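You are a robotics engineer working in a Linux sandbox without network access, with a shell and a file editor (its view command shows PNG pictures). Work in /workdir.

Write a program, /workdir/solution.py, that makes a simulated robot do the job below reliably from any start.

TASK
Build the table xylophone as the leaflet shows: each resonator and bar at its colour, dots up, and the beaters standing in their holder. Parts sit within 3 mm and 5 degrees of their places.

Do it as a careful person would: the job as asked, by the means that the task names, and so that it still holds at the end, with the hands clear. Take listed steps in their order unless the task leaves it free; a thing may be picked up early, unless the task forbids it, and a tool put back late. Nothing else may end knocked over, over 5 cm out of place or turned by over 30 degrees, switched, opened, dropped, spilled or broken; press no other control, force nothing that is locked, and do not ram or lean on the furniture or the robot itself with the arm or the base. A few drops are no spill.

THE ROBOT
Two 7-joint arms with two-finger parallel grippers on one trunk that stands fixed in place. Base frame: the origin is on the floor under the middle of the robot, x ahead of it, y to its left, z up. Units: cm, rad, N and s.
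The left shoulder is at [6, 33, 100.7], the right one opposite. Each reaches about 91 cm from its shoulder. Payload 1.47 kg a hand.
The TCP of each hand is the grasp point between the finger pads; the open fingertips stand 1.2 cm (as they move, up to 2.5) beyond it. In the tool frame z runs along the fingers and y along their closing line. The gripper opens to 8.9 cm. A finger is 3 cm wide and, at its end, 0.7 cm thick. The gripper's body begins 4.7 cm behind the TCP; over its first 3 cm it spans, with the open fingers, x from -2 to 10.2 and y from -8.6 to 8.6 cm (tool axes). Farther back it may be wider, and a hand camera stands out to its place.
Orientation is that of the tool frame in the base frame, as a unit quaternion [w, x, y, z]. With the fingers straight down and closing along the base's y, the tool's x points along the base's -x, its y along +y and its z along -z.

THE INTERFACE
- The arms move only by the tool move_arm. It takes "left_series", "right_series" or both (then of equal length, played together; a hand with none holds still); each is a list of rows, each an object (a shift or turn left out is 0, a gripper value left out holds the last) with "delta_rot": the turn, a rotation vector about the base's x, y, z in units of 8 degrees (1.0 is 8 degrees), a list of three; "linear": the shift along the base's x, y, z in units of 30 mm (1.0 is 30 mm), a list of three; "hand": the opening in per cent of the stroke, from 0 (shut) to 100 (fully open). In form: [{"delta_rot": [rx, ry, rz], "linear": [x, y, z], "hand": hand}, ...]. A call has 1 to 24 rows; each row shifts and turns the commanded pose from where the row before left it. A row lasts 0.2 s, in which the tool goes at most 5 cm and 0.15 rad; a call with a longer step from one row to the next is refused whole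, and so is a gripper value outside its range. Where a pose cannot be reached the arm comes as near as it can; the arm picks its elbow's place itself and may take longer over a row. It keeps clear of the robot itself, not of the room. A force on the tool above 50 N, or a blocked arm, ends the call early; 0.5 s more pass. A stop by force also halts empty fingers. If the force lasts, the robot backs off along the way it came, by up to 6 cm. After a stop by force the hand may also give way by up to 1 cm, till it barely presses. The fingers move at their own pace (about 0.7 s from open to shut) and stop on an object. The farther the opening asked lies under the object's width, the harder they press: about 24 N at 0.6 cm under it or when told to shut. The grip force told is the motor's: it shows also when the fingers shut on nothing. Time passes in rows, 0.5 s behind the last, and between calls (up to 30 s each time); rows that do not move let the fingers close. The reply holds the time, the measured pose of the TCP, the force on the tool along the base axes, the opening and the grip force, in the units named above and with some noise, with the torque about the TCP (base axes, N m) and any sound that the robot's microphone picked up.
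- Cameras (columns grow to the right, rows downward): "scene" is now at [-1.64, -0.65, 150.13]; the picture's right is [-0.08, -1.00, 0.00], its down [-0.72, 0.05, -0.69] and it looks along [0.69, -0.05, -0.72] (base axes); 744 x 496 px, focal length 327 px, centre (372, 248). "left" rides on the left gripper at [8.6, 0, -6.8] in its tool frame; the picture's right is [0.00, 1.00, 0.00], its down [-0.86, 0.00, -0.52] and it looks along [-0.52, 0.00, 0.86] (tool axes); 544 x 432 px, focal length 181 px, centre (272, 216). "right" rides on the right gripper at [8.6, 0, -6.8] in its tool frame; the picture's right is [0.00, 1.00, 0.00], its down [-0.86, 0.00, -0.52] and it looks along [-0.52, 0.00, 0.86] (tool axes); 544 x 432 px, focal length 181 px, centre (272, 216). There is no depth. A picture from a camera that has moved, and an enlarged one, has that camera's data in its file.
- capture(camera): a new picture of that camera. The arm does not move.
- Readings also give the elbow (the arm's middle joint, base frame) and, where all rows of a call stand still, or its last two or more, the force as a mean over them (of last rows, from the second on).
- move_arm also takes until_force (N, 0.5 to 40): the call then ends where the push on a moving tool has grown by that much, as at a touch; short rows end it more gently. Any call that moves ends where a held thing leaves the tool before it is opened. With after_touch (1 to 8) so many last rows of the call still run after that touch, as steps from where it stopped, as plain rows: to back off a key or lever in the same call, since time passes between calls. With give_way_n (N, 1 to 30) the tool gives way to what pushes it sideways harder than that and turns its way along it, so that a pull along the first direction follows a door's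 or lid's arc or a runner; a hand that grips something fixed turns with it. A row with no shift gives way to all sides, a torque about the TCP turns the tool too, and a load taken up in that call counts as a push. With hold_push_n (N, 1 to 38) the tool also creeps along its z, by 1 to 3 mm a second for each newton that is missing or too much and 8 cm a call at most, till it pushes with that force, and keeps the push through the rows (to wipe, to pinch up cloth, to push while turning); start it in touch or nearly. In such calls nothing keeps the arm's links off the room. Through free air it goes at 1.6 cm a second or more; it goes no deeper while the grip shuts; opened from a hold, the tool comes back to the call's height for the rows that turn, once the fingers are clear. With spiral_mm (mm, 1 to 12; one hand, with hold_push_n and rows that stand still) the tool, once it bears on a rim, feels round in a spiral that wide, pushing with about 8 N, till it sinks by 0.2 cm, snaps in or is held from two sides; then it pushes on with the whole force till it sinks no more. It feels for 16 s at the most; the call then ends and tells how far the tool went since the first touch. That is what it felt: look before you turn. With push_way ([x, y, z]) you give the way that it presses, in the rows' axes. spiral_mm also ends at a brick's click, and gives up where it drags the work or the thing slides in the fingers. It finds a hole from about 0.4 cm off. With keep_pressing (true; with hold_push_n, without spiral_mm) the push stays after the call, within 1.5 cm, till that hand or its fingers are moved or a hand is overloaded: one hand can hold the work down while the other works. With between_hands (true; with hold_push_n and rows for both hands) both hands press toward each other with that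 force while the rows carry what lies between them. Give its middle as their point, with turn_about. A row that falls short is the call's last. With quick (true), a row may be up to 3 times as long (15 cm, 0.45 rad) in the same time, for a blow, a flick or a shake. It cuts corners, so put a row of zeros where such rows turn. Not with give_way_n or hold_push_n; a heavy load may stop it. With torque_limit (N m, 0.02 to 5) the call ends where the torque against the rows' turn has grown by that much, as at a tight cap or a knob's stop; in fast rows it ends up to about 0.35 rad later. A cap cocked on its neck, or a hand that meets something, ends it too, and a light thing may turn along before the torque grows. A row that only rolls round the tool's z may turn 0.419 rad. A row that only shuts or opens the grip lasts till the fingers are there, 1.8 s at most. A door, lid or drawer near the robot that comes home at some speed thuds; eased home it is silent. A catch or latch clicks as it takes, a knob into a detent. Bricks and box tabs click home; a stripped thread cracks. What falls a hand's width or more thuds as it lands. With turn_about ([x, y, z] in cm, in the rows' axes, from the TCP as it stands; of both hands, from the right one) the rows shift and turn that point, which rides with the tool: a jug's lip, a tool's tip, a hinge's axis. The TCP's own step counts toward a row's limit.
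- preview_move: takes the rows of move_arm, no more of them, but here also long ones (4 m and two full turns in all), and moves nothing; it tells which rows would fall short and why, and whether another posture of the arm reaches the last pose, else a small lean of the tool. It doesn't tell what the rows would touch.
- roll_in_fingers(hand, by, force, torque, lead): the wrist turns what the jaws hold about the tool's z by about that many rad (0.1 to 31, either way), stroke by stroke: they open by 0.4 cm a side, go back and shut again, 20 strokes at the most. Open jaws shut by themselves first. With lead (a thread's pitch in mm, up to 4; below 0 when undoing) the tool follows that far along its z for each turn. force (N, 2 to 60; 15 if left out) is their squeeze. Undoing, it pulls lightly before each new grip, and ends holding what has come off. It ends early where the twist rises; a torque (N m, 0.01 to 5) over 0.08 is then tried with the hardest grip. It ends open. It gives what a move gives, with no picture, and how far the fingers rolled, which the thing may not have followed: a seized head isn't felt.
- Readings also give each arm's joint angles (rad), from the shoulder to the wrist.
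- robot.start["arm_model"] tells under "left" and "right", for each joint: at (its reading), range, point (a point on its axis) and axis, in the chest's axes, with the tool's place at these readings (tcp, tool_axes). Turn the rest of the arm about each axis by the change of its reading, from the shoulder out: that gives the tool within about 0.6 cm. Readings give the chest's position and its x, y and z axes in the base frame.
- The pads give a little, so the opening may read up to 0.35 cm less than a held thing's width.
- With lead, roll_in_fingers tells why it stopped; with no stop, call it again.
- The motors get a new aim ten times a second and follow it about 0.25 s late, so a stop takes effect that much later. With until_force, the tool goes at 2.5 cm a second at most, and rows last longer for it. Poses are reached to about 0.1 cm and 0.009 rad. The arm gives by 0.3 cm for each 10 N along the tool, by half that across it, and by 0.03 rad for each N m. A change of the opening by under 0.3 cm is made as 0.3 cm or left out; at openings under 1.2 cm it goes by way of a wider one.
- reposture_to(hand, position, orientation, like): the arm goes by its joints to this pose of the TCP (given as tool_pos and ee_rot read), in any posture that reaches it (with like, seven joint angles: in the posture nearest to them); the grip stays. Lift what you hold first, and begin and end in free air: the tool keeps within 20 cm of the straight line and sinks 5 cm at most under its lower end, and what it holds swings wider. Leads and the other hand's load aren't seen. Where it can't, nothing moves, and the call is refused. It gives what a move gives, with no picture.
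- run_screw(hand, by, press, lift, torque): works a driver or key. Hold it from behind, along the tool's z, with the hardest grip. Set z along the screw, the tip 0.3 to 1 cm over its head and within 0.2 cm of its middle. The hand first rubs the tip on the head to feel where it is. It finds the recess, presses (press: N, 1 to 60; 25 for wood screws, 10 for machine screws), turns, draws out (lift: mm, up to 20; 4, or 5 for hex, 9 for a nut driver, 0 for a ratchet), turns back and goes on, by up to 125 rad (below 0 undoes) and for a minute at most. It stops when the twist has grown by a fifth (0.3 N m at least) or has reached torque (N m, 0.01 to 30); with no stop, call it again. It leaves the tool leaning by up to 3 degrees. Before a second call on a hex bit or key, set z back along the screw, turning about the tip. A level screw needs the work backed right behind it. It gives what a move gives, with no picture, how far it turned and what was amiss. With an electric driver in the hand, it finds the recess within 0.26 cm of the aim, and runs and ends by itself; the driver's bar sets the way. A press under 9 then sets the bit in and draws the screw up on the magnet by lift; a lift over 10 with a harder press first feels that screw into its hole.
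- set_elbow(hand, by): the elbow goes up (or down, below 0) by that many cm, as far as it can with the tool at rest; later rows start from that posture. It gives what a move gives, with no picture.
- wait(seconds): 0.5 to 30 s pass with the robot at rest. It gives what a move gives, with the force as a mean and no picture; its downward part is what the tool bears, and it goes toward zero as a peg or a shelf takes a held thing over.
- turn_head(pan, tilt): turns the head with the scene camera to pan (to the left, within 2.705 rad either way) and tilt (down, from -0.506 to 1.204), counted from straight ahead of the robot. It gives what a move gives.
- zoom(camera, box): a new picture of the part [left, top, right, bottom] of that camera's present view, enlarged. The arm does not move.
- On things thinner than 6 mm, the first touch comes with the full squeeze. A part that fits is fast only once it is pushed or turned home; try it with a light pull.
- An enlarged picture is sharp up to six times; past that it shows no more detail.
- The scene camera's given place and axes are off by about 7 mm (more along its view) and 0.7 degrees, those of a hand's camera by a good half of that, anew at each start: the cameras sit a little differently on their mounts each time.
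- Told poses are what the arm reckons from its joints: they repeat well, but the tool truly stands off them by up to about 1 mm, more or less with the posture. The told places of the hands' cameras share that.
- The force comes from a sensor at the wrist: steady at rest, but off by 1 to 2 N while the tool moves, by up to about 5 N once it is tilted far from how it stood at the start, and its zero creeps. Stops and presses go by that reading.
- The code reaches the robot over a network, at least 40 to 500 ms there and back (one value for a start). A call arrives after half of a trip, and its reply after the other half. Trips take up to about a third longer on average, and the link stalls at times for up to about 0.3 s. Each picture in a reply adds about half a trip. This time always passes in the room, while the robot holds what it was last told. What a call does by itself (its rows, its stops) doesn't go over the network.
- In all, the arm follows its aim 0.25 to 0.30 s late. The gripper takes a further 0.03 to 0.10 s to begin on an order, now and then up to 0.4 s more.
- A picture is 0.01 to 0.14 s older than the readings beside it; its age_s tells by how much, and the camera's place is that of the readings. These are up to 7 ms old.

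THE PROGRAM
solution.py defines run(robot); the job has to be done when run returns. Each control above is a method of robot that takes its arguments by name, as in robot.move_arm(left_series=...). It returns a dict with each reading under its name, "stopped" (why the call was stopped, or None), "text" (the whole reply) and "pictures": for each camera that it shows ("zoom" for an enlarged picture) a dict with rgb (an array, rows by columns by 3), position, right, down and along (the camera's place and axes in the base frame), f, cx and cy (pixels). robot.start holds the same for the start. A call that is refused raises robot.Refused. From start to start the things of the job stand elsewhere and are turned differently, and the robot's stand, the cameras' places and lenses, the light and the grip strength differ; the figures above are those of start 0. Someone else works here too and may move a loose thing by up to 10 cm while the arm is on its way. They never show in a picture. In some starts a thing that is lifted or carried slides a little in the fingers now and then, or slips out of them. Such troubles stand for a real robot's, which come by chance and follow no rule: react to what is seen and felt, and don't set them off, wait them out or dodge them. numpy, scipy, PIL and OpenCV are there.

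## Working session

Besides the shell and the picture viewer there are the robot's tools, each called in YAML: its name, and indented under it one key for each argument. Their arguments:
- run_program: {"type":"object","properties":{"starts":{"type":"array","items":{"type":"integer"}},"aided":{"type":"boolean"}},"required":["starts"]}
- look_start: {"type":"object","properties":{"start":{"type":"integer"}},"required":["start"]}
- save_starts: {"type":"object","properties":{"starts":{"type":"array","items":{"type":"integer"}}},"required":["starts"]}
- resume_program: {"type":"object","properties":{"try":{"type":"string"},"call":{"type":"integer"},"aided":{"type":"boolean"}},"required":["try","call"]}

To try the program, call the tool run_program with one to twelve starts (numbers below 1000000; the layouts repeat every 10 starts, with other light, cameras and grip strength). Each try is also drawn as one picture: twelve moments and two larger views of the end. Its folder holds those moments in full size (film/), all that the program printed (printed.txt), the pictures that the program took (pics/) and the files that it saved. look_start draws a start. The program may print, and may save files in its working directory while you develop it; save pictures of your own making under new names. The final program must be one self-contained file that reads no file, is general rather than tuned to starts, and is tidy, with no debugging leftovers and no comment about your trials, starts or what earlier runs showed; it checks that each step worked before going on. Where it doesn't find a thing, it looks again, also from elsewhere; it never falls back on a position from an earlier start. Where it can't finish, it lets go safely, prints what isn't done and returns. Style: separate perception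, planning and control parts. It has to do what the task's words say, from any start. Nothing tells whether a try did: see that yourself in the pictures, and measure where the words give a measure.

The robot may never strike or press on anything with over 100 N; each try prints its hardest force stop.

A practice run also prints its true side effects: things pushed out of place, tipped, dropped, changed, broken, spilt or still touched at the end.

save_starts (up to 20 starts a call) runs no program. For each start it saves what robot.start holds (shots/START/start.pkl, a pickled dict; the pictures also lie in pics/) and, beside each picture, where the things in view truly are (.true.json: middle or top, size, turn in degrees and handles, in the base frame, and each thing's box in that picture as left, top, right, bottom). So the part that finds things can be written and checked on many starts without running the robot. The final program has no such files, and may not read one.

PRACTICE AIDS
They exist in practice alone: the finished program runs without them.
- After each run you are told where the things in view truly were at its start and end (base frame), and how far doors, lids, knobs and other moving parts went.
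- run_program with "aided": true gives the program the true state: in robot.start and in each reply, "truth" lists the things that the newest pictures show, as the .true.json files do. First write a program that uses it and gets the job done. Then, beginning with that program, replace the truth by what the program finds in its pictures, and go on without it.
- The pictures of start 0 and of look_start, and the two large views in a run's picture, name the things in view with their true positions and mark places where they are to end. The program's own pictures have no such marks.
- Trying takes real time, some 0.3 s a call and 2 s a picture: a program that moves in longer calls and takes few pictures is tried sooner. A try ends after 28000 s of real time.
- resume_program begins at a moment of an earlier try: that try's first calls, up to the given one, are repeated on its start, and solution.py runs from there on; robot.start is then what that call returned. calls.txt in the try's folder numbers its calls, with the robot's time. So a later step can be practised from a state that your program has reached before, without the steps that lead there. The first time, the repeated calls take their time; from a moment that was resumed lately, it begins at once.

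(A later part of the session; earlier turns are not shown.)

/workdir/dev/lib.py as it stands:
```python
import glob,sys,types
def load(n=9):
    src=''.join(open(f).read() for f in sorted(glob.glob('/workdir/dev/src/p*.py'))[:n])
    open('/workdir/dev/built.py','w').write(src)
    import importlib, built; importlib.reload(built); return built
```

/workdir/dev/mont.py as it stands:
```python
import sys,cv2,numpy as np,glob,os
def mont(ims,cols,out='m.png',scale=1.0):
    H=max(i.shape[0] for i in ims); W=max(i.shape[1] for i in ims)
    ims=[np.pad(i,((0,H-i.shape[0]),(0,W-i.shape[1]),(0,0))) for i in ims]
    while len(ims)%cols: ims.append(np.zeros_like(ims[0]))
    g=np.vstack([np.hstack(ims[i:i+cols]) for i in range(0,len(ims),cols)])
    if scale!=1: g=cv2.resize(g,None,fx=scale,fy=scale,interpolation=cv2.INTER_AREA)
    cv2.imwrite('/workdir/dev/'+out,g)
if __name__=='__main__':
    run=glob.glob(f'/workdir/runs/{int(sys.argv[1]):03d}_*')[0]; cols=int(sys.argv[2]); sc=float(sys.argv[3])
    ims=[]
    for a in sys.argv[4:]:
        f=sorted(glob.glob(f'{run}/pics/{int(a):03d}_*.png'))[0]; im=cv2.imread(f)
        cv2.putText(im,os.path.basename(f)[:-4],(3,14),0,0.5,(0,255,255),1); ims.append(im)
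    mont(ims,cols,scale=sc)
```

run_program:
  starts: [155,143,137,160,161,162,164,166,168,169]

```text
start 155: the program ran to its end; ended at 847 s after 535 calls; force stops 0; side effects: none; picture: runs/048_start155/film.png
truly, at the start (base frame, cm): xylophone frame middle [77.4, -0.8, 79.4], turned -90.0 degrees; pin rail middle [55.1, -0.6, 76.0], turned -87.0 degrees; pin rail middle [61.6, 0.5, 76.0], turned -90.0 degrees; red resonator middle [53.3, -28.4, 78.1], turned 100.0 degrees; red dot bar middle [78.0, 26.3, 74.7], turned -94.0 degrees; orange resonator middle [62.2, 31.6, 77.6], turned 84.0 degrees; orange dot bar middle [77.4, -37.1, 74.7], turned -91.0 degrees; yellow resonator middle [58.5, -48.9, 77.2], turned 89.0 degrees; yellow dot bar middle [82.0, 38.3, 74.7], turned -97.0 degrees; green resonator middle [57.0, 49.1, 77.1], turned 63.0 degrees; green dot bar middle [74.4, -25.9, 74.7], turned -88.0 degrees; teal resonator middle [63.0, -32.6, 76.7], turned 114.0 degrees; teal dot bar middle [73.4, -47.0, 74.7], turned -102.0 degrees; blue resonator middle [53.0, 29.6, 76.4], turned 85.0 degrees; blue dot bar middle [77.4, 32.0, 74.7], turned -90.0 degrees; purple resonator middle [56.0, -38.2, 76.2], turned 90.0 degrees
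truly, at the end (base frame, cm): xylophone frame middle [77.4, -0.8, 79.4], turned -90.0 degrees; pin rail middle [82.1, 1.1, 85.4], turned -93.0 degrees; pin rail middle [72.5, 1.1, 85.4], turned -87.0 degrees; red resonator middle [77.1, 15.7, 80.7], turned 125.0 degrees; red dot bar middle [77.1, 15.9, 86.2], turned -90.0 degrees; orange resonator middle [77.2, 11.5, 81.2], turned 83.0 degrees; orange dot bar middle [77.3, 11.6, 86.2], turned -89.0 degrees; yellow resonator middle [77.3, 7.3, 81.6], turned 139.0 degrees; yellow dot bar middle [77.2, 7.4, 86.2], turned -89.0 degrees; green resonator middle [77.3, 3.1, 81.7], turned 10.0 degrees; green dot bar middle [77.4, 3.3, 86.2], turned -90.0 degrees; teal resonator middle [77.4, -0.9, 82.1], turned 148.0 degrees; teal dot bar middle [77.3, -1.1, 86.2], turned -89.0 degrees; blue resonator middle [77.4, -5.3, 82.4], turned 61.0 degrees; blue dot bar middle [77.3, -5.1, 86.2], turned -90.0 degrees; purple resonator middle [77.4, -9.5, 82.6], turned 122.0 degrees
The xylophone is built.

start 143: the program ran to its end; ended at 1216 s after 663 calls; force stops 0; side effects: none; picture: runs/048_start143/film.png
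truly, at the start (base frame, cm): xylophone frame middle [78.9, -0.9, 79.4], turned -85.0 degrees; pin rail middle [56.2, 0.0, 76.0], turned -89.0 degrees; pin rail middle [60.4, -0.1, 76.0], turned -88.0 degrees; red resonator middle [57.8, -32.7, 78.1], turned 76.0 degrees; red dot bar middle [73.1, 26.6, 74.7], turned -94.0 degrees; orange resonator middle [67.0, 33.3, 77.6], turned 94.0 degrees; orange dot bar middle [77.5, -38.9, 74.7], turned -91.0 degrees; yellow resonator middle [60.1, -48.3, 77.2], turned 114.0 degrees; yellow dot bar middle [72.7, 38.3, 74.7], turned -90.0 degrees; green resonator middle [53.2, 36.8, 77.1], turned 102.0 degrees; green dot bar middle [75.0, -26.4, 74.7], turned -86.0 degrees; teal resonator middle [61.2, -26.3, 76.7], turned 101.0 degrees; teal dot bar middle [75.9, -45.0, 74.7], turned -96.0 degrees; blue resonator middle [57.7, 42.7, 76.4], turned 73.0 degrees; blue dot bar middle [83.5, 33.0, 74.7], turned -89.0 degrees; purple resonator middle [61.8, -39.7, 76.2], turned 61.0 degrees
truly, at the end (base frame, cm): xylophone frame middle [78.9, -0.9, 79.4], turned -85.0 degrees; pin rail middle [74.0, 0.6, 85.4], turned -82.0 degrees; pin rail middle [83.5, 1.3, 85.4], turned -88.0 degrees; red resonator middle [77.5, 15.7, 80.7], turned 101.0 degrees; red dot bar middle [77.5, 15.7, 86.2], turned -85.0 degrees; orange resonator middle [77.8, 11.4, 81.2], turned 68.0 degrees; orange dot bar middle [77.8, 11.5, 86.2], turned -85.0 degrees; yellow dot bar middle [78.2, 7.3, 86.2], turned -85.0 degrees; green resonator middle [78.6, 3.1, 81.7], turned 71.0 degrees; green dot bar middle [78.5, 3.0, 86.2], turned -85.0 degrees; teal resonator middle [79.1, -1.1, 82.1], turned 102.0 degrees; teal dot bar middle [78.9, -1.0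, 86.2], turned -85.0 degrees; blue resonator middle [79.3, -5.4, 82.4], turned 34.0 degrees; blue dot bar middle [79.3, -5.3, 86.2], turned -85.0 degrees; purple resonator middle [79.8, -9.4, 82.6], turned 71.0 degrees; purple dot bar middle [79.6, -9.5, 86.2], turned -85.0 degrees
Trying again: the blue resonator doesn't go in.
Trying again: the left arm didn't get through: stopped in row 6 (left hand): the held thing left the tool; the commanded pose is now the measured one.
Trying again: the right arm didn't get through: stopped in row 3 (right hand): the held thing left the tool; the commanded pose is now the measured one.
The xylophone is built.

start 137: the program ran to its end; ended at 1012 s after 551 calls; force stops 0; side effects: none; picture: runs/048_start137/film.png
truly, at the start (base frame, cm): xylophone frame middle [78.7, 1.0, 79.4], turned -90.0 degrees; pin rail middle [52.2, -3.0, 76.0], turned -89.0 degrees; pin rail middle [58.3, -0.3, 76.0], turned -94.0 degrees; red resonator middle [58.2, -32.8, 78.1], turned 84.0 degrees; red dot bar middle [74.6, 26.3, 74.7], turned -92.0 degrees; orange resonator middle [55.6, 33.0, 77.6], turned 81.0 degrees; orange dot bar middle [77.3, -38.5, 74.7], turned -96.0 degrees; yellow resonator middle [54.7, -44.7, 77.2], turned 96.0 degrees; yellow dot bar middle [71.6, 38.4, 74.7], turned -99.0 degrees; green resonator middle [57.0, 45.4, 77.1], turned 65.0 degrees; green dot bar middle [73.2, -25.8, 74.7], turned -87.0 degrees; teal resonator middle [60.6, -25.0, 76.7], turned 83.0 degrees; teal dot bar middle [74.3, -49.0, 74.7], turned -82.0 degrees; blue resonator middle [58.1, 39.0, 76.4], turned 115.0 degrees; blue dot bar middle [75.0, 32.1, 74.7], turned -90.0 degrees; purple resonator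 middle [64.1, -39.4, 76.2], turned 87.0 degrees
truly, at the end (base frame, cm): xylophone frame middle [78.7, 1.0, 79.4], turned -90.0 degrees; pin rail middle [83.4, 2.7, 85.4], turned -93.0 degrees; pin rail middle [73.9, 2.8, 85.4], turned -87.0 degrees; red resonator middle [78.7, 17.6, 80.7], turned 112.0 degrees; red dot bar middle [78.7, 17.6, 86.2], turned -90.0 degrees; orange resonator middle [78.7, 13.3, 81.2], turned 64.0 degrees; orange dot bar middle [78.6, 13.3, 86.2], turned -90.0 degrees; yellow resonator middle [78.7, 9.2, 81.6], turned 144.0 degrees; yellow dot bar middle [78.6, 9.1, 86.2], turned -90.0 degrees; green resonator middle [78.8, 4.8, 81.7], turned 17.0 degrees; green dot bar middle [78.6, 4.8, 86.2], turned -90.0 degrees; teal resonator middle [78.7, 0.8, 82.1], turned 111.0 degrees; teal dot bar middle [78.7, 0.7, 86.2], turned -90.0 degrees; blue resonator middle [78.7, -3.4, 82.4], turned 78.0 degrees; blue dot bar middle [78.5, -3.4, 86.2], turned -90.0 degrees; purple resonator middle [78.7, -7.7, 82.6], turned 124.0 degrees
Trying again: things aren't where they were.
Trying again: the left arm didn't get through: stopped in row 3 (left hand): the held thing left the tool; the commanded pose is now the measured one.
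The xylophone is built.

start 160: the program ran to its end; ended at 1117 s after 637 calls; force stops 0; side effects: none; picture: runs/048_start160/film.png
truly, at the start (base frame, cm): xylophone frame middle [81.9, 0.4, 79.4], turned -91.0 degrees; pin rail middle [53.0, -5.2, 76.0], turned -92.0 degrees; pin rail middle [60.4, 3.5, 76.0], turned -87.0 degrees; red resonator middle [58.8, -32.7, 78.1], turned 87.0 degrees; red dot bar middle [77.4, 26.3, 74.7], turned -92.0 degrees; orange resonator middle [55.8, 32.3, 77.6], turned 85.0 degrees; orange dot bar middle [73.3, -38.4, 74.7], turned -93.0 degrees; yellow resonator middle [56.7, -43.7, 77.2], turned 75.0 degrees; yellow dot bar middle [73.2, 39.3, 74.7], turned -90.0 degrees; green resonator middle [69.9, 52.3, 77.1], turned 105.0 degrees; green dot bar middle [73.6, -25.8, 74.7], turned -95.0 degrees; teal resonator middle [60.0, -24.1, 76.7], turned 120.0 degrees; teal dot bar middle [76.2, -46.1, 74.7], turned -104.0 degrees; blue resonator middle [60.6, 40.2, 76.4], turned 91.0 degrees; blue dot bar middle [72.4, 34.0, 74.7], turned -94.0 degrees; purple resonator middle [53.6, -32.7, 76.2], turned 93.0 degrees
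truly, at the end (base frame, cm): xylophone frame middle [81.9, 0.4, 79.4], turned -91.0 degrees; pin rail middle [77.3, 2.3, 85.4], turned -88.0 degrees; pin rail middle [86.7, 2.1, 85.4], turned -94.0 degrees; red resonator middle [82.3, 17.0, 80.7], turned 124.0 degrees; red dot bar middle [82.3, 16.9, 86.2], turned -92.0 degrees; orange resonator middle [82.2, 12.7, 81.2], turned 97.0 degrees; orange dot bar middle [82.3, 12.6, 86.2], turned -91.0 degrees; yellow resonator middle [82.1, 8.6, 81.6], turned 118.0 degrees; yellow dot bar middle [82.2, 8.5, 86.2], turned -91.0 degrees; green resonator middle [82.1, 4.4, 81.7], turned 58.0 degrees; green dot bar middle [82.0, 4.4, 86.2], turned -92.0 degrees; teal resonator middle [82.0, 0.2, 82.1], turned 119.0 degrees; teal dot bar middle [82.0, 0.2, 86.2], turned -91.0 degrees; blue resonator middle [81.9, -4.1, 82.4], turned 57.0 degrees; blue dot bar middle [82.0, -4.0, 86.2], turned -92.0 degrees; purple resonator middle [81.8, -8.3, 82.6], turned 111.0 degrees
Trying again: the left arm didn't get through: stopped in row 4 (left hand): the held thing left the tool; the commanded pose is now the measured one.
Trying again: the pin rail 1 isn't in the fingers as it was.
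The xylophone is built.

start 161: the program ran to its end; ended at 956 s after 513 calls; force stops 0; side effects: none; picture: runs/048_start161/film.png
truly, at the start (base frame, cm): xylophone frame middle [82.3, 0.8, 79.4], turned -92.0 degrees; pin rail middle [54.9, 1.2, 76.0], turned -88.0 degrees; pin rail middle [59.8, -0.3, 76.0], turned -93.0 degrees; red resonator middle [59.1, -32.1, 78.1], turned 69.0 degrees; red dot bar middle [74.0, 26.7, 74.7], turned -91.0 degrees; orange resonator middle [55.2, 31.7, 77.6], turned 94.0 degrees; orange dot bar middle [74.2, -38.2, 74.7], turned -98.0 degrees; yellow resonator middle [53.8, -44.4, 77.2], turned 98.0 degrees; yellow dot bar middle [75.9, 38.4, 74.7], turned -96.0 degrees; green resonator middle [58.2, 46.2, 77.1], turned 126.0 degrees; green dot bar middle [79.3, -25.8, 74.7], turned -94.0 degrees; teal resonator middle [65.1, -26.8, 76.7], turned 73.0 degrees; teal dot bar middle [76.4, -49.0, 74.7], turned -63.0 degrees; blue resonator middle [62.1, 33.8, 76.4], turned 55.0 degrees; blue dot bar middle [76.1, 32.0, 74.7], turned -90.0 degrees; purple resonator middle [57.0, -38.5, 76.2], turned 109.0 degrees
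truly, at the end (base frame, cm): xylophone frame middle [82.3, 0.8, 79.4], turned -92.0 degrees; pin rail middle [87.1, 2.5, 85.4], turned -96.0 degrees; pin rail middle [77.6, 2.9, 85.4], turned -89.0 degrees; red resonator middle [83.0, 17.4, 80.7], turned 96.0 degrees; red dot bar middle [83.1, 17.5, 86.2], turned -92.0 degrees; orange resonator middle [82.9, 13.2, 81.2], turned 85.0 degrees; orange dot bar middle [82.8, 13.1, 86.2], turned -92.0 degrees; yellow resonator middle [82.6, 9.1, 81.6], turned 142.0 degrees; yellow dot bar middle [82.6, 9.1, 86.2], turned -93.0 degrees; green resonator middle [82.5, 4.7, 81.7], turned 96.0 degrees; green dot bar middle [82.4, 4.9, 86.2], turned -92.0 degrees; teal resonator middle [82.3, 0.6, 82.1], turned 93.0 degrees; teal dot bar middle [82.2, 0.6, 86.2], turned -92.0 degrees; blue resonator middle [82.0, -3.6, 82.4], turned 42.0 degrees; blue dot bar middle [82.2, -3.7, 86.2], turned -92.0 degrees; purple resonator middle [81.9, -7.7, 82.6], turned 145.0 degrees
The xylophone is built.

start 162: the program ran to its end; ended at 828 s after 494 calls; force stops 0; side effects: none; picture: runs/048_start162/film.png
truly, at the start (base frame, cm): xylophone frame middle [77.9, 1.2, 79.4], turned -93.0 degrees; pin rail middle [51.8, -0.8, 76.0], turned -90.0 degrees; pin rail middle [60.6, 1.9, 76.0], turned -92.0 degrees; red resonator middle [57.0, -31.4, 78.1], turned 95.0 degrees; red dot bar middle [73.2, 27.0, 74.7], turned -91.0 degrees; orange resonator middle [54.1, 32.4, 77.6], turned 88.0 degrees; orange dot bar middle [74.2, -39.1, 74.7], turned -92.0 degrees; yellow resonator middle [55.2, -46.1, 77.2], turned 82.0 degrees; yellow dot bar middle [76.0, 38.5, 74.7], turned -86.0 degrees; green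 resonator middle [54.3, 46.0, 77.1], turned 54.0 degrees; green dot bar middle [75.8, -26.2, 74.7], turned -89.0 degrees; teal resonator middle [57.4, -19.9, 76.7], turned 94.0 degrees; teal dot bar middle [78.0, -49.0, 74.7], turned -121.0 degrees; blue resonator middle [60.9, 37.5, 76.4], turned 93.0 degrees; blue dot bar middle [76.7, 32.6, 74.7], turned -87.0 degrees; purple resonator middle [59.0, -38.6, 76.2], turned 76.0 degrees
truly, at the end (base frame, cm): xylophone frame middle [77.9, 1.2, 79.4], turned -93.0 degrees; pin rail middle [73.2, 3.3, 85.4], turned -90.0 degrees; pin rail middle [82.7, 2.7, 85.4], turned -96.0 degrees; red resonator middle [78.8, 17.6, 80.7], turned 111.0 degrees; red dot bar middle [78.8, 17.8, 86.2], turned -94.0 degrees; orange resonator middle [78.5, 13.4, 81.2], turned 87.0 degrees; orange dot bar middle [78.5, 13.4, 86.2], turned -94.0 degrees; yellow resonator middle [78.4, 9.3, 81.6], turned 130.0 degrees; yellow dot bar middle [78.3, 9.4, 86.2], turned -93.0 degrees; green resonator middle [78.1, 5.1, 81.7], turned 8.0 degrees; green dot bar middle [78.1, 5.2, 86.2], turned -93.0 degrees; teal resonator middle [77.9, 1.0, 82.1], turned 110.0 degrees; teal dot bar middle [77.9, 1.0, 86.2], turned -93.0 degrees; blue resonator middle [77.6, -3.3, 82.4], turned 52.0 degrees; blue dot bar middle [77.6, -3.2, 86.2], turned -94.0 degrees; purple dot bar middle [77.4, -7.4, 86.2], turned -93.0 degrees
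The xylophone is built.

start 164: the program ran to its end; ended at 1030 s after 547 calls; force stops 0; side effects: none; picture: runs/048_start164/film.png
truly, at the start (base frame, cm): xylophone frame middle [83.5, 0.2, 79.4], turned -91.0 degrees; pin rail middle [54.2, -10.5, 76.0], turned -89.0 degrees; pin rail middle [60.0, 0.9, 76.0], turned -86.0 degrees; red resonator middle [57.8, -32.8, 78.1], turned 89.0 degrees; red dot bar middle [75.0, 25.9, 74.7], turned -92.0 degrees; orange resonator middle [52.7, 26.6, 77.6], turned 96.0 degrees; orange dot bar middle [73.2, -39.0, 74.7], turned -87.0 degrees; yellow resonator middle [53.4, -45.1, 77.2], turned 85.0 degrees; yellow dot bar middle [79.2, 39.1, 74.7], turned -90.0 degrees; green resonator middle [53.0, 41.0, 77.1], turned 95.0 degrees; green dot bar middle [73.2, -26.5, 74.7], turned -93.0 degrees; teal resonator middle [59.6, -22.0, 76.7], turned 102.0 degrees; teal dot bar middle [70.7, -47.4, 74.7], turned -75.0 degrees; blue resonator middle [60.4, 33.9, 76.4], turned 74.0 degrees; blue dot bar middle [73.1, 31.4, 74.7], turned -92.0 degrees; purple resonator middle [58.7, -42.3, 76.2], turned 83.0 degrees
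truly, at the end (base frame, cm): xylophone frame middle [83.5, 0.2, 79.4], turned -91.0 degrees; pin rail middle [88.2, 1.9, 85.4], turned -94.0 degrees; pin rail middle [78.8, 2.1, 85.4], turned -88.0 degrees; red resonator middle [83.8, 16.8, 80.7], turned 115.0 degrees; red dot bar middle [83.8, 16.7, 86.2], turned -92.0 degrees; orange resonator middle [83.7, 12.5, 81.2], turned 92.0 degrees; orange dot bar middle [83.7, 12.5, 86.2], turned -92.0 degrees; yellow resonator middle [83.6, 8.3, 81.6], turned 126.0 degrees; yellow dot bar middle [83.7, 8.4, 86.2], turned -91.0 degrees; green dot bar middle [83.6, 4.1, 86.2], turned -91.0 degrees; teal resonator middle [83.5, 0.0, 82.1], turned 107.0 degrees; teal dot bar middle [83.3, 0.0, 86.2], turned -91.0 degrees; blue resonator middle [83.3, -4.4, 82.4], turned 45.0 degrees; blue dot bar middle [83.3, -4.3, 86.2], turned -91.0 degrees; purple dot bar middle [83.4, -8.4, 86.2], turned -91.0 degrees; pink resonator middle [83.1, -12.7, 82.8], turned 76.0 degrees
Trying again: the left arm didn't get through: out of reach.
The xylophone is built.

start 166: the program ran to its end; ended at 1111 s after 646 calls; force stops 0; side effects: none; picture: runs/048_start166/film.png
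truly, at the start (base frame, cm): xylophone frame middle [78.8, -0.6, 79.4], turned -88.0 degrees; pin rail middle [56.4, 2.7, 76.0], turned -89.0 degrees; pin rail middle [61.3, -0.2, 76.0], turned -91.0 degrees; red resonator middle [56.9, -31.1, 78.1], turned 91.0 degrees; red dot bar middle [75.8, 27.0, 74.7], turned -88.0 degrees; orange resonator middle [60.2, 31.4, 77.6], turned 93.0 degrees; orange dot bar middle [76.6, -38.7, 74.7], turned -90.0 degrees; yellow resonator middle [71.1, -53.0, 77.2], turned 75.0 degrees; yellow dot bar middle [75.8, 38.1, 74.7], turned -82.0 degrees; green resonator middle [58.8, 44.5, 77.1], turned 100.0 degrees; green dot bar middle [78.0, -26.4, 74.7], turned -93.0 degrees; teal resonator middle [56.2, -20.4, 76.7], turned 108.0 degrees; teal dot bar middle [77.8, -44.7, 74.7], turned -84.0 degrees; blue resonator middle [61.3, 39.1, 76.4], turned 85.0 degrees; blue dot bar middle [75.0, 32.1, 74.7], turned -90.0 degrees; purple resonator middle [65.1, -45.1, 76.2], turned 78.0 degrees
truly, at the end (base frame, cm): xylophone frame middle [78.8, -0.6, 79.4], turned -88.0 degrees; pin rail middle [83.5, 1.4, 85.4], turned -91.0 degrees; pin rail middle [74.0, 1.1, 85.4], turned -85.0 degrees; red resonator middle [78.2, 16.0, 80.7], turned 117.0 degrees; red dot bar middle [78.3, 16.1, 86.2], turned -88.0 degrees; orange resonator middle [78.3, 11.7, 81.2], turned 70.0 degrees; orange dot bar middle [78.4, 11.7, 86.2], turned -89.0 degrees; yellow resonator middle [78.5, 7.6, 81.6], turned 115.0 degrees; yellow dot bar middle [78.5, 7.6, 86.2], turned -89.0 degrees; green resonator middle [78.7, 3.4, 81.7], turned 68.0 degrees; green dot bar middle [78.7, 3.3, 86.2], turned -89.0 degrees; teal resonator middle [78.8, -0.8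, 82.1], turned 64.0 degrees; teal dot bar middle [78.8, -0.9, 86.2], turned -89.0 degrees; blue resonator middle [78.9, -5.1, 82.4], turned 47.0 degrees; blue dot bar middle [79.0, -5.0, 86.2], turned -89.0 degrees; purple resonator middle [79.1, -9.2, 82.6], turned 125.0 degrees
Trying again: the right arm didn't get through: stopped in row 7 (right hand): the held thing left the tool; the commanded pose is now the measured one.
Trying again: the right arm didn't get through: stopped in row 1 (right hand): the held thing left the tool; the commanded pose is now the measured one.
The xylophone is built.

start 168: the program ran to its end; ended at 829 s after 515 calls; force stops 0; side effects: none; picture: runs/048_start168/film.png
truly, at the start (base frame, cm): xylophone frame middle [78.0, -1.1, 79.4], turned -89.0 degrees; pin rail middle [54.9, 1.4, 76.0], turned -92.0 degrees; pin rail middle [60.0, -0.5, 76.0], turned -91.0 degrees; red resonator middle [56.2, -31.4, 78.1], turned 79.0 degrees; red dot bar middle [73.1, 27.0, 74.7], turned -92.0 degrees; orange resonator middle [61.4, 33.0, 77.6], turned 81.0 degrees; orange dot bar middle [72.9, -37.9, 74.7], turned -96.0 degrees; yellow resonator middle [66.5, -44.3, 77.2], turned 70.0 degrees; yellow dot bar middle [75.1, 38.3, 74.7], turned -89.0 degrees; green resonator middle [55.0, 45.6, 77.1], turned 92.0 degrees; green dot bar middle [70.7, -26.6, 74.7], turned -88.0 degrees; teal resonator middle [53.4, -23.9, 76.7], turned 82.0 degrees; teal dot bar middle [82.1, -48.4, 74.7], turned -92.0 degrees; blue resonator middle [53.4, 34.7, 76.4], turned 102.0 degrees; blue dot bar middle [75.0, 32.1, 74.7], turned -90.0 degrees; purple resonator middle [57.5, -43.2, 76.2], turned 113.0 degrees
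truly, at the end (base frame, cm): xylophone frame middle [78.0, -1.1, 79.4], turned -89.0 degrees; pin rail middle [82.6, 0.9, 85.4], turned -92.0 degrees; pin rail middle [73.2, 0.7, 85.4], turned -86.0 degrees; red resonator middle [77.7, 15.5, 80.7], turned 102.0 degrees; red dot bar middle [77.6, 15.5, 86.2], turned -89.0 degrees; orange resonator middle [77.7, 11.2, 81.2], turned 49.0 degrees; orange dot bar middle [77.6, 11.4, 86.2], turned -89.0 degrees; yellow dot bar middle [77.7, 7.1, 86.2], turned -89.0 degrees; green resonator middle [77.9, 2.8, 81.7], turned 42.0 degrees; green dot bar middle [77.9, 3.0, 86.2], turned -89.0 degrees; teal resonator middle [78.0, -1.4, 82.1], turned 101.0 degrees; teal dot bar middle [78.0, -1.2, 86.2], turned -89.0 degrees; blue resonator middle [78.1, -5.6, 82.4], turned 96.0 degrees; blue dot bar middle [78.0, -5.5, 86.2], turned -88.0 degrees; purple resonator middle [78.2, -9.8, 82.6], turned 157.0 degrees; purple dot bar middle [78.1, -9.7, 86.2], turned -89.0 degrees
The xylophone is built.

start 169: the program ran to its end; ended at 919 s after 561 calls; force stops 0; side effects: none; picture: runs/048_start169/film.png
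truly, at the start (base frame, cm): xylophone frame middle [82.7, 0.5, 79.4], turned -80.0 degrees; pin rail middle [53.9, 0.5, 76.0], turned -83.0 degrees; pin rail middle [60.4, -3.9, 76.0], turned -91.0 degrees; red resonator middle [56.9, -31.4, 78.1], turned 105.0 degrees; red dot bar middle [75.0, 25.9, 74.7], turned -90.0 degrees; orange resonator middle [56.5, 33.0, 77.6], turned 82.0 degrees; orange dot bar middle [74.2, -38.6, 74.7], turned -85.0 degrees; yellow resonator middle [54.2, -44.8, 77.2], turned 79.0 degrees; yellow dot bar middle [76.0, 38.2, 74.7], turned -93.0 degrees; green resonator middle [63.0, 31.0, 77.1], turned 91.0 degrees; green dot bar middle [73.7, -26.1, 74.7], turned -84.0 degrees; teal resonator middle [54.5, -22.7, 76.7], turned 70.0 degrees; teal dot bar middle [73.6, -48.2, 74.7], turned -82.0 degrees; blue resonator middle [53.3, 39.3, 76.4], turned 93.0 degrees; blue dot bar middle [75.9, 32.0, 74.7], turned -86.0 degrees; purple resonator middle [53.5, -37.8, 76.2], turned 115.0 degrees
truly, at the end (base frame, cm): xylophone frame middle [82.7, 0.5, 79.4], turned -80.0 degrees; pin rail middle [87.0, 3.1, 85.4], turned -83.0 degrees; pin rail middle [77.7, 1.4, 85.4], turned -77.0 degrees; red resonator middle [79.9, 16.8, 80.7], turned 126.0 degrees; red dot bar middle [79.8, 16.8, 86.2], turned -80.0 degrees; orange resonator middle [80.6, 12.7, 81.2], turned 68.0 degrees; orange dot bar middle [80.5, 12.6, 86.2], turned -80.0 degrees; yellow dot bar middle [81.3, 8.6, 86.2], turned -80.0 degrees; green resonator middle [82.1, 4.4, 81.7], turned 67.0 degrees; green dot bar middle [82.0, 4.4, 86.2], turned -80.0 degrees; teal resonator middle [82.7, 0.2, 82.1], turned 69.0 degrees; teal dot bar middle [82.8, 0.1, 86.2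], turned -80.0 degrees; blue resonator middle [83.4, -4.0, 82.4], turned 60.0 degrees; blue dot bar middle [83.4, -3.9, 86.2], turned -80.0 degrees; purple resonator middle [84.2, -8.0, 82.6], turned 116.0 degrees; purple dot bar middle [84.2, -8.2, 86.2], turned -80.0 degrees
Trying again: the right arm didn't get through: stopped in row 1 (right hand): the held thing left the tool; the commanded pose is now the measured one.
The xylophone is built.
```

```bash
cd /workdir/dev; cp -r src src_v15; python3 sm.py 048 | cut -c1-700; cat ends.py; python3 ends.py 1.1 048
```

```text
--- 048_start137
178:pinkR> slid[-0.01 0.07 -0.84 0.01 -0.05 0. ] | 242:bt1<S | 261:bt2>S | 281:redB< 286 things aren't where they were. | 424:purpleB< SLIP@434 z79.09 | 520:bt2> 551 The xylophone is built.
--- 048_start143
68:yellowR> slid[ 0.17 0.1 -0.03 0.01 0.02 -0. ] | 134:blueR< x13 222 the blue resonator doesn't go in. | 339:bt1<S | 359:bt2>S | 422:yellowB< SLIP@434 z92.49 | 488:tealB> SLIP@498 z79. | 603:bt1> slid[-0. -0.22 -0.05 -0.2 -0.24 -0. ] | 629:bt2> 663 The xylophone is built.
--- 048_start155
27:redR< x3 | 238:rail2> x1 | 271:bt1>S | 290:bt2<S | 505:bt2< 535 The xylophone is built.
--- 048_start160
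47:orangeR< SLIP@58 z93.87 | 104:orangeR<S x1 | 272:rail1< x1 slidNone slid[-0.32 -0.11 -0.1 0.1 -0.2 2.28] 293 the pin rail 1 isn't in the fingers as it was. | 320:rail2> x1 | 348:bt1<S | 369:bt2>S | 450:orangeB>S x1 | 580:bt1> slid[ 0. 0.22 -0.02 0.12 -0.23 0. ] | 605:bt2> slid[ 0.01 0.2 -0.04 0.08 -0.49 0. ] 637 The xylophone is built.
--- 048_start161
240:bt1<S | 260:bt2>S | 457:bt1> slid[-0.02 0.23 0. 0.07 0.37 -0. ] | 483:bt2> 513 The xylophone is built.
--- 048_start162
232:bt1<S | 252:bt2>S | 438:bt1> slid[-0.01 -0.25 0. -0.14 0.27 0. ] | 463:bt2> slid[ 0.03 -0.21 -0.08 -0.17 -1.22 -0. ] 494 The xylophone is built.
--- 048_start164
247:bt1<S | 268:bt2>S | 309:orangeB> slid[ 0.04 -0.03 -0.12 0.01 2.05 -0.09] | 333:yellowB< x1 353 the left arm didn't get through: out of reach. | 493:bt1> slid[-0.01 0.26 0. 0.03 0.19 -0. ] | 517:bt2> slid[-0.02 0.3 -0. -0.14 0.19 0. ] 547 The xylophone is built.
--- 048_start166
49:orangeR< x1 | 123:tealR> SLIP@135 z93.41 | 181:tealR<S x1 slid[0.15 0.18 0.07 0.16 0.01 0. ] | 200:tealR> slid[-0.19 0.05 -0.04 0.02 -0.23 0. ] | 333:bt1<S | 353:bt2>S | 392:orangeB> SLIP@404 z79.05 | 526:purpleB< slid[ 0.07 -0.01 -0.29 0.03 2.86 0.02] | 602:bt2> x1 646 The xylophone is built.
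--- 048_start168
236:bt1<S | 257:bt2>S | 484:bt2> 515 The xylophone is built.
--- 048_start169
242:bt1>S | 261:bt2<S | 302:orangeB> slid[ 0.09 0.06 -0.4 0.01 4.59 0.03] | 413:pinkB> SLIP@425 z79.29 | 460:purpleB<S x1 slid[ 0.09 -0. -0.23 0. 0.01 -0.08] | 506:bt1> slid[-0.02 -0.2 -0.1 0.24 -0.08 0. ] slid[-0.61 -0.01 0. 0. 4.48 0. ] | 530:bt2> 561 The xylophone is built.
# last scene close-ups of runs, cropped about the frame
import glob,sys,cv2,json,numpy as np
from mont import mont
ims=[]
for d in sorted(sum([glob.glob(f'/workdir/runs/{r}*') for r in sys.argv[2:]],[])):
    f=sorted(glob.glob(f'{d}/pics/*zoom*.png'),key=lambda p:int(p.split('/')[-1].split('_')[0]))[-1]
    im=cv2.imread(f); h,w=im.shape[:2]; im=im[int(h*.08):int(h*.78),int(w*.24):int(w*.80)].copy()
    im=cv2.resize(im,None,fx=float(sys.argv[1]),fy=float(sys.argv[1]),interpolation=cv2.INTER_CUBIC)
    cv2.putText(im,d.split('/')[-1],(3,14),0,0.5,(0,0,255),1); ims.append(im)
mont(ims,3 if len(ims)<7 else 4)
```

View /workdir/dev/m.png

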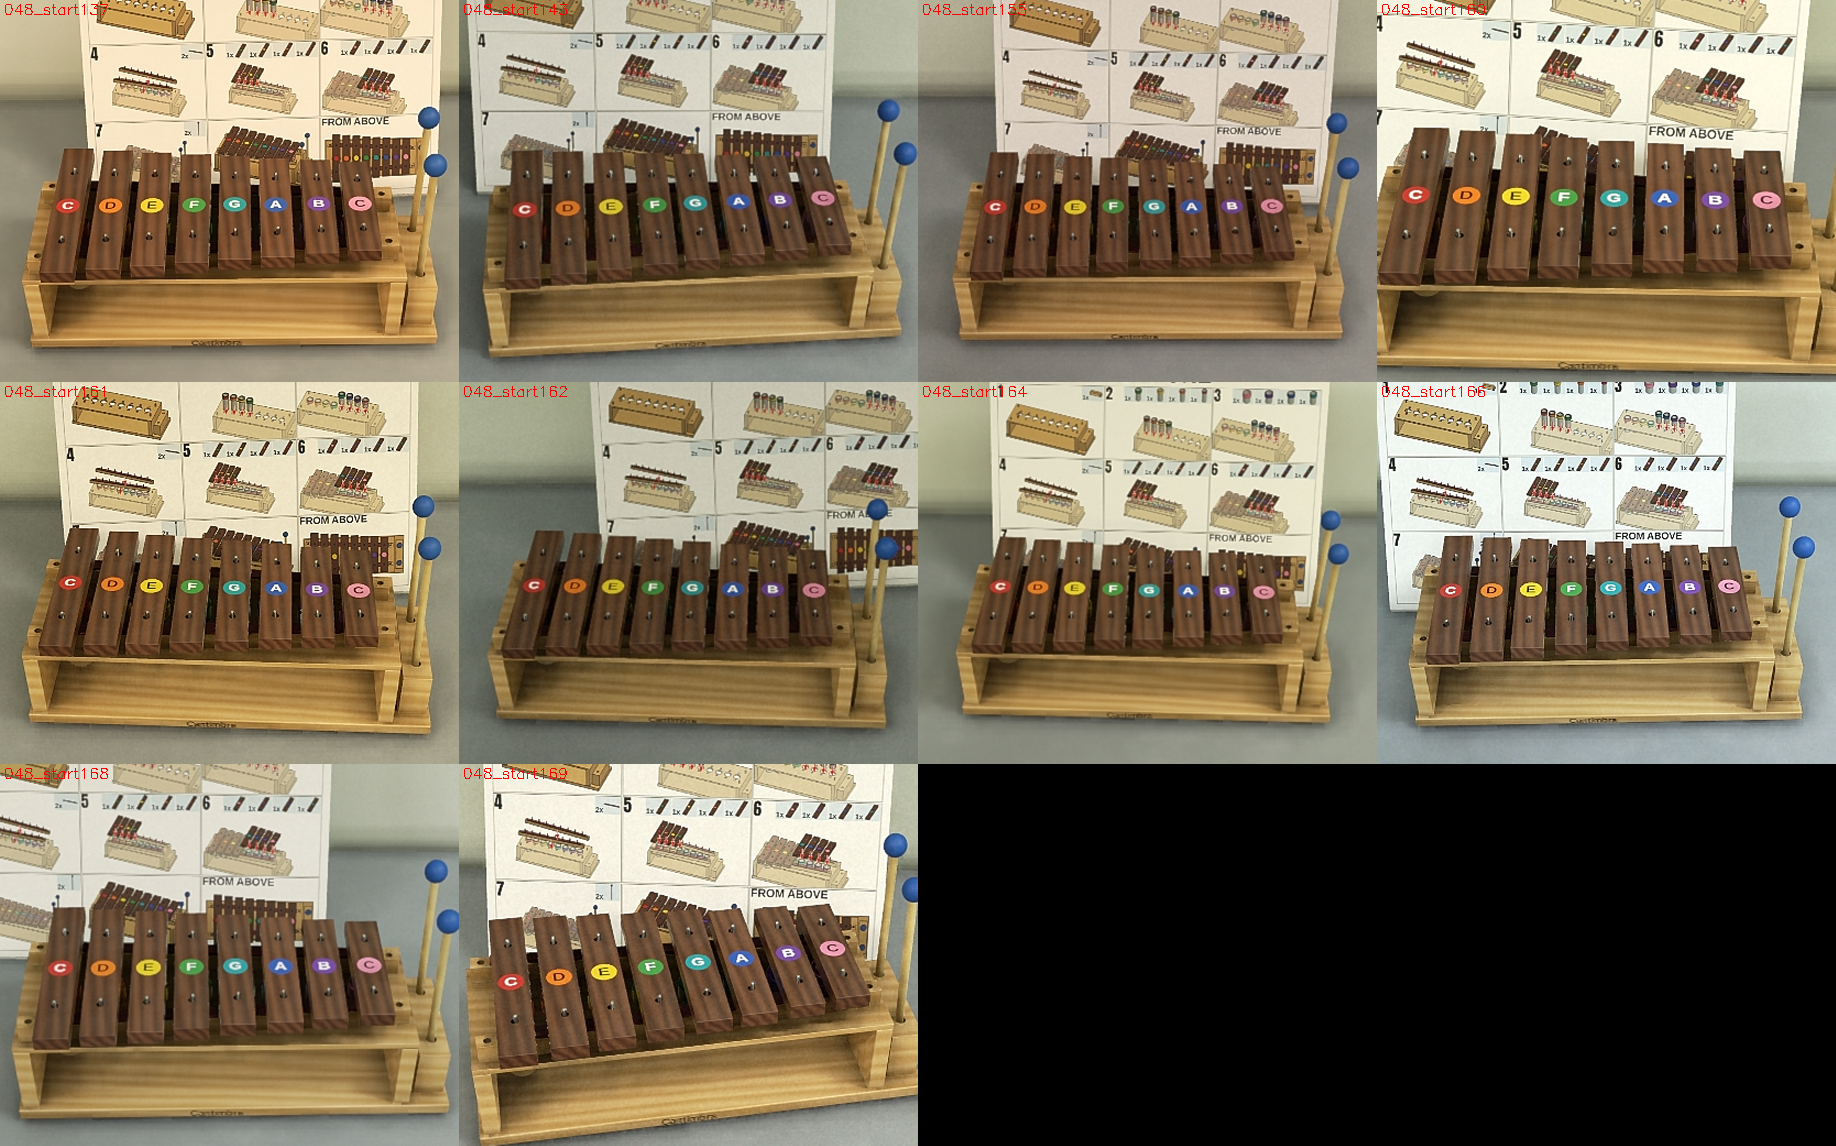

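```bash
cd /workdir/dev; sed -n '/^== 134/,/^## 222/p' ../runs/048_start143/out.txt | grep -v follow_loose | cut -c1-118 | sed -n '1p;12,62p'; grep -B12 -A3 "SHORT" ../runs/048_start164/out.txt | cut -c1-150
```

```text
== 134 cpu30 blue resonator left c0.4/0.0  pick [56.82 42.67 80.18] az4.2 p50.0 r0.0 o5.0 place [78.66 -4.82 86.35] az
 145 t295 move l n23 [78.77 -4.88 91.02] az-35.0 p49.7 r-0.1 w3.32 F[0.1, -0.1, -0.3]   
 146 look left
       follow_held blue resonator [-0.12  0.05 -0.01 -0.01 -0.01 -0.  ] s0.77 n64
       follow_frame frame [ 0.03  0.02 -0.   -0.09  0.22  0.02] s0.89 n177
 147 t297 move l n2 [78.88 -4.93 90.21] az-35.3 p49.3 r0.3 w3.32 F[-0.2, -0.2, -0.3]   
 148 look left
       follow_held blue resonator [-0.07  0.1  -0.01 -0.01 -0.01  0.  ] s0.69 n57
       follow_frame frame [-0.01 -0.01 -0.01 -0.11  0.08  0.01] s0.89 n177
 149 t298 move l n2 [78.79 -4.9  90.24] az-35.3 p49.3 r0.3 w3.32 F[-0.1, -0.2, -0.1]   
 150 t301 move l n21 [78.78 -4.94 89.68] az-35.4 p49.5 r0.4 w3.32 F[-0.2, -0.1, 0.6] G stopped in row 7 (left hand): t
 151 look left
       follow_held blue resonator [-0.09  0.02 -0.01 -0.   -0.    0.  ] s0.69 n57
 152 t302 move l n2 [78.77 -4.91 90.43] az-35.5 p49.5 r0.4 w3.32 F[0.0, -0.1, -0.1]   
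 153 look left
       follow_held blue resonator [-0.06  0.04 -0.01 -0.01 -0.01  0.  ] s0.73 n61
       follow_frame frame [ 0.01 -0.03 -0.02 -0.11  0.11 -0.01] s0.90 n176
 154 t304 move l n2 [78.79 -4.93 90.14] az-35.4 p49.5 r0.4 w3.32 F[0.0, -0.1, -0.3]   
 155 t306 move l n20 [78.8  -4.94 89.68] az-35.4 p49.5 r0.4 w3.32 F[-0.1, -0.2, 0.9] G stopped in row 7 (left hand): t
 156 look left
       follow_held blue resonator [-0.12  0.03 -0.01 -0.01 -0.01  0.  ] s0.67 n56
 157 t308 move l n2 [78.79 -4.93 90.42] az-35.4 p49.5 r0.4 w3.32 F[-0.2, -0.2, -0.2]   
 158 look left
       follow_held blue resonator [-0.12  0.02 -0.01 -0.01 -0.01  0.  ] s0.69 n58
       follow_frame frame [-0.   -0.02 -0.04 -0.08  0.14  0.03] s0.90 n174
 159 t310 move l n2 [78.64 -4.86 90.09] az-35.5 p49.5 r0.4 w3.32 F[0.0, -0.1, -0.2]   
 160 t312 move l n20 [78.62 -4.79 89.46] az-35.3 p49.3 r0.3 w3.32 F[-0.6, 0.3, -0.2] G stopped in row 7 (left hand): t
 161 look left
       follow_held blue resonator [-0.03  0.01  0.   -0.01 -0.01  0.  ] s0.70 n59
 162 t314 move l n2 [78.63 -4.87 90.43] az-35.4 p49.5 r0.4 w3.32 F[0.0, -0.3, -0.1]   
 163 look left
       follow_held blue resonator [-0.08  0.07 -0.   -0.01 -0.02  0.  ] s0.70 n58
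       follow_frame frame [ 0.    0.02 -0.03 -0.13  0.13 -0.03] s0.86 n169
 164 t316 move l n2 [78.78 -4.83 90.16] az-35.4 p50.3 r0.4 w3.32 F[0.1, -0.2, -0.2]   
 165 t317 move l n2 [78.67 -4.73 90.16] az-35.6 p50.2 r0.6 w3.32 F[-0.1, -0.2, -0.2]   
 166 t319 move l n20 [78.6  -4.71 89.36] az-35.5 p50.0 r0.5 w3.32 F[-1.5, 0.2, -1.0] G stopped in row 7 (left hand): t
 167 look left
       follow_held blue resonator [-0.1   0.05 -0.01 -0.01 -0.01  0.  ] s0.70 n59
 168 t321 move l n2 [78.72 -4.71 90.53] az-35.4 p50.2 r0.5 w3.32 F[0.1, -0.3, -0.2]   
 169 look left
       follow_held blue resonator [-0.12  0.05 -0.02 -0.01 -0.    0.  ] s0.71 n59
       follow_frame frame [-0.01  0.03 -0.04 -0.19  0.13 -0.04] s0.88 n169
 170 t323 move l n2 [79.09 -4.75 90.28] az-35.6 p49.8 r0.7 w3.32 F[0.0, -0.3, -0.2]   
 171 t324 move l n2 [78.86 -4.74 90.26] az-35.6 p49.8 r0.7 w3.32 F[0.0, -0.2, -0.1]   
 172 t325 move l n2 [78.97 -4.75 90.24] az-35.8 p49.8 r0.8 w3.32 F[0.0, -0.2, 0.0]   
 173 t327 move l n21 [78.98 -4.78 89.7 ] az-35.8 p49.8 r0.8 w3.32 F[-0.2, -0.2, 0.8] G stopped in row 7 (left hand): t
 174 look left
       follow_held blue resonator [-0.12  0.05 -0.01 -0.01 -0.01  0.  ] s0.65 n54
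 175 t329 move l n2 [78.94 -4.82 90.43] az-35.8 p49.8 r0.8 w3.32 F[0.0, -0.2, -0.4]   
 176 look left
       follow_held blue resonator [-0.11  0.07 -0.02 -0.01 -0.01  0.  ] s0.76 n63
       follow_frame frame [-0.01 -0.01 -0.   -0.18  0.12  0.03] s0.90 n174
 336 t634 repo l n0 [ 60.    39.1  106.06] az0.7 p55.9 r-0.0 w4.52 F[0.2, 1.8, 1.0]   
 337 t637 move l n11 [77.99 39.17 86.11] az-0.1 p55.9 r0.2 w4.52 F[0.0, 1.5, 1.2]   
 338 look left
       follow_loose yellow bar [ 0.02 -0.01  0.01  0.   -0.   -0.06] s1.00 n185
 339 t639 move l n6 [78.01 39.11 79.6 ] az-0.1 p55.9 r0.2 w4.52 F[-0.2, 1.3, 1.1]   
 340 look left
       follow_loose yellow bar [ 0.02 -0.03 -0.   -0.    0.02  0.03] s0.99 n170
 341 t641 move l n2 [78.  39.1 79.6] az-0.1 p55.9 r0.2 w4.52 F[-0.1, 1.4, 1.0]   
 342 t643 move l n8 [78.04 39.11 77.08] az-0.1 p55.9 r0.2 w4.52 F[-0.3, 1.3, 0.9] G  
 343 t645 move l n1 [78.03 39.11 77.09] az-0.1 p55.9 r0.2 w3.2 F[-0.3, 1.3, 1.0]   
 344 t646 move l n3 [78.03 39.1  79.07] az-0.1 p55.9 r0.2 w3.2 F[-0.3, 1.5, 0.2]   
 345 t651 move l n17 [81.43 15.17 92.55] az-0.9 p55.9 r-0.1 w3.2 F[-0.1, 1.2, 0.0]   
-- SHORT of [82.44  8.31 91.88] az-1.1 p56.0 r-0.2 | time_s: 650.7 | left_tool_pos: [81.43, 15.17, 92.55] | left_ee_rot: [0.003, 0.883, -0.008, 0.469]
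 346 t657 move l n24 [78.03 39.21 87.19] az-0.1 p55.9 r0.3 w3.2 F[-0.1, 1.4, 0.2]   
 347 t659 move l n7 [78.08 39.21 79.12] az-0.1 p55.9 r0.3 w3.2 F[0.1, 1.8, 0.1]   
 348 look left
```

```bash
cd /workdir/dev; grep "SHORT" ../runs/048_start164/out.txt | cut -c1-1300; grep -h "SHORT" ../runs/04[0-7]*/out.txt | cut -c1-200; sed -n '/^== 134/,/^== 2[5-9]/p' ../runs/048_start143/out.txt | grep -E " G |^==|seated" | cut -c1-100; python3 rp.py 048_start143 2 3 170,120,390,330 146 151 161 167
```

```text
-- SHORT of [82.44  8.31 91.88] az-1.1 p56.0 r-0.2 | time_s: 650.7 | left_tool_pos: [81.43, 15.17, 92.55] | left_ee_rot: [0.003, 0.883, -0.008, 0.469] | left_contact_force: [-0.1, 1.2, 0.0] | left_wrist_torque: [-0.16, 0.11, -0.18] | left_width: 3.2 | left_finger_force: 21.4 | left_joint angles: [3.065, -1.365, -1.665, 0.949, 0.974, -1.025, -2.066] | left_elbow: [35.11, 30.0, 106.21] | left hand out of reach, approached as far as the arm can: row 13 (row 13: joint 1 at its end (1 is at the shoulder); short by 3.5 cm and 0.0 rad) | right_tool_pos: [38.01, -56.04, 108.0] | right_ee_rot: [0.001, 0.923, 0.001, 0.384] | right_contact_force: [-0.8, 1.1, -0.7] | right_wrist_torque: [-0.11, -0.14, -0.11] | right_width: 3.6 | right_finger_force: 0.1 | right_joint angles: [-0.134, -0.871, -0.597, 2.618, 0.047, 0.649, -0.73] | right_elbow: [-13.8, -33.29, 122.88] | left joints allow a turn about the tool's z of: [1.047, -5.061] | chest position: [-0.0, 0.0, 100.7] | chest axes: [[1.0, 0.0, 0.0], [0.0, 1.0, 0.0], [0.0, 0.0, 1.0]] | head pan, tilt: [0.0, 0.801]
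== 134 cpu30 blue resonator left c0.4/0.0  pick [56.82 42.67 80.18] az4.2 p50.0 r0.0 o5.0 place [78.
 142 t286 move l n8 [56.83 42.71 80.19] az3.9 p49.7 r0.2 w5.04 F[0.1, -0.1, -0.2] G  
 150 t301 move l n21 [78.78 -4.94 89.68] az-35.4 p49.5 r0.4 w3.32 F[-0.2, -0.1, 0.6] G stopped in ro
 155 t306 move l n20 [78.8  -4.94 89.68] az-35.4 p49.5 r0.4 w3.32 F[-0.1, -0.2, 0.9] G stopped in ro
 160 t312 move l n20 [78.62 -4.79 89.46] az-35.3 p49.3 r0.3 w3.32 F[-0.6, 0.3, -0.2] G stopped in ro
 166 t319 move l n20 [78.6  -4.71 89.36] az-35.5 p50.0 r0.5 w3.32 F[-1.5, 0.2, -1.0] G stopped in ro
 173 t327 move l n21 [78.98 -4.78 89.7 ] az-35.8 p49.8 r0.8 w3.32 F[-0.2, -0.2, 0.8] G stopped in ro
 178 t333 move l n20 [78.65 -5.05 89.68] az-35.4 p49.5 r0.4 w3.32 F[-0.1, -0.3, 0.5] G stopped in ro
 183 t339 move l n20 [78.96 -4.96 89.69] az-35.2 p49.9 r0.3 w3.32 F[0.3, -0.4, 0.7] G stopped in row
 188 t345 move l n20 [78.88 -4.67 89.69] az-35.5 p49.4 r0.6 w3.32 F[-0.1, -0.5, 0.7] G stopped in ro
 193 t351 move l n20 [78.76 -5.04 89.69] az-35.2 p49.9 r0.3 w3.32 F[0.0, -0.3, 0.8] G stopped in row
 198 t356 move l n20 [78.64 -4.62 89.15] az-35.5 p49.4 r0.6 w3.32 F[0.1, -0.3, -0.2] G stopped in ro
 204 t364 move l n20 [78.94 -4.65 89.68] az-35.1 p49.9 r0.2 w3.32 F[0.1, -0.5, 0.5] G stopped in row
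 211 t372 move l n20 [78.95 -5.15 89.69] az-35.4 p49.5 r0.6 w3.32 F[0.2, -0.4, 0.8] G stopped in row
 219 t390 move l n13 [56.81 42.78 80.43] az3.7 p49.9 r0.1 w3.32 F[0.6, -0.5, 0.4] G stopped in row 9
== 229 cpu34 blue resonator left c0.5/0.0  pick [57.03 42.99 80.16] az-5.3 p50.0 r0.0 o5.0 place [78
 236 t418 move l n8 [57.05 42.99 80.11] az-5.4 p50.2 r0.0 w4.95 F[0.4, -0.4, 0.1] G  
 245 t436 move l n20 [78.75 -4.77 86.29] az-45.0 p50.4 r0.2 w3.43 F[0.4, -0.6, -0.2] G  
       seated_pose blue resonator [-0.01 -0.04 -0.04  0.    0.   -0.  ] s0.92 n93
== 249 cpu35 purple resonator right c0.5/0.0  pick [ 61.02 -39.78  79.66] az-1.9 p50.0 r-0.0 o5.0 pl
 258 t460 move r n8 [ 60.95 -39.76  79.63] az-2.2 p49.8 r0.0 w5.04 F[-0.2, -0.6, 0.4] G  
 267 t476 move r n12 [78.75 -9.54 87.64] az5.0 p49.8 r0.1 w3.43 F[-0.2, -0.6, 0.2] G  
       seated_pose purple resonator [ 0.04  0.07 -0.03 -0.    0.    0.  ] s0.95 n96
== 271 cpu36 pink resonator right c0.5/0.0  pick [58.46 25.59 79.4 ] az40.9 p50.0 r-0.0 o5.0 place [
```

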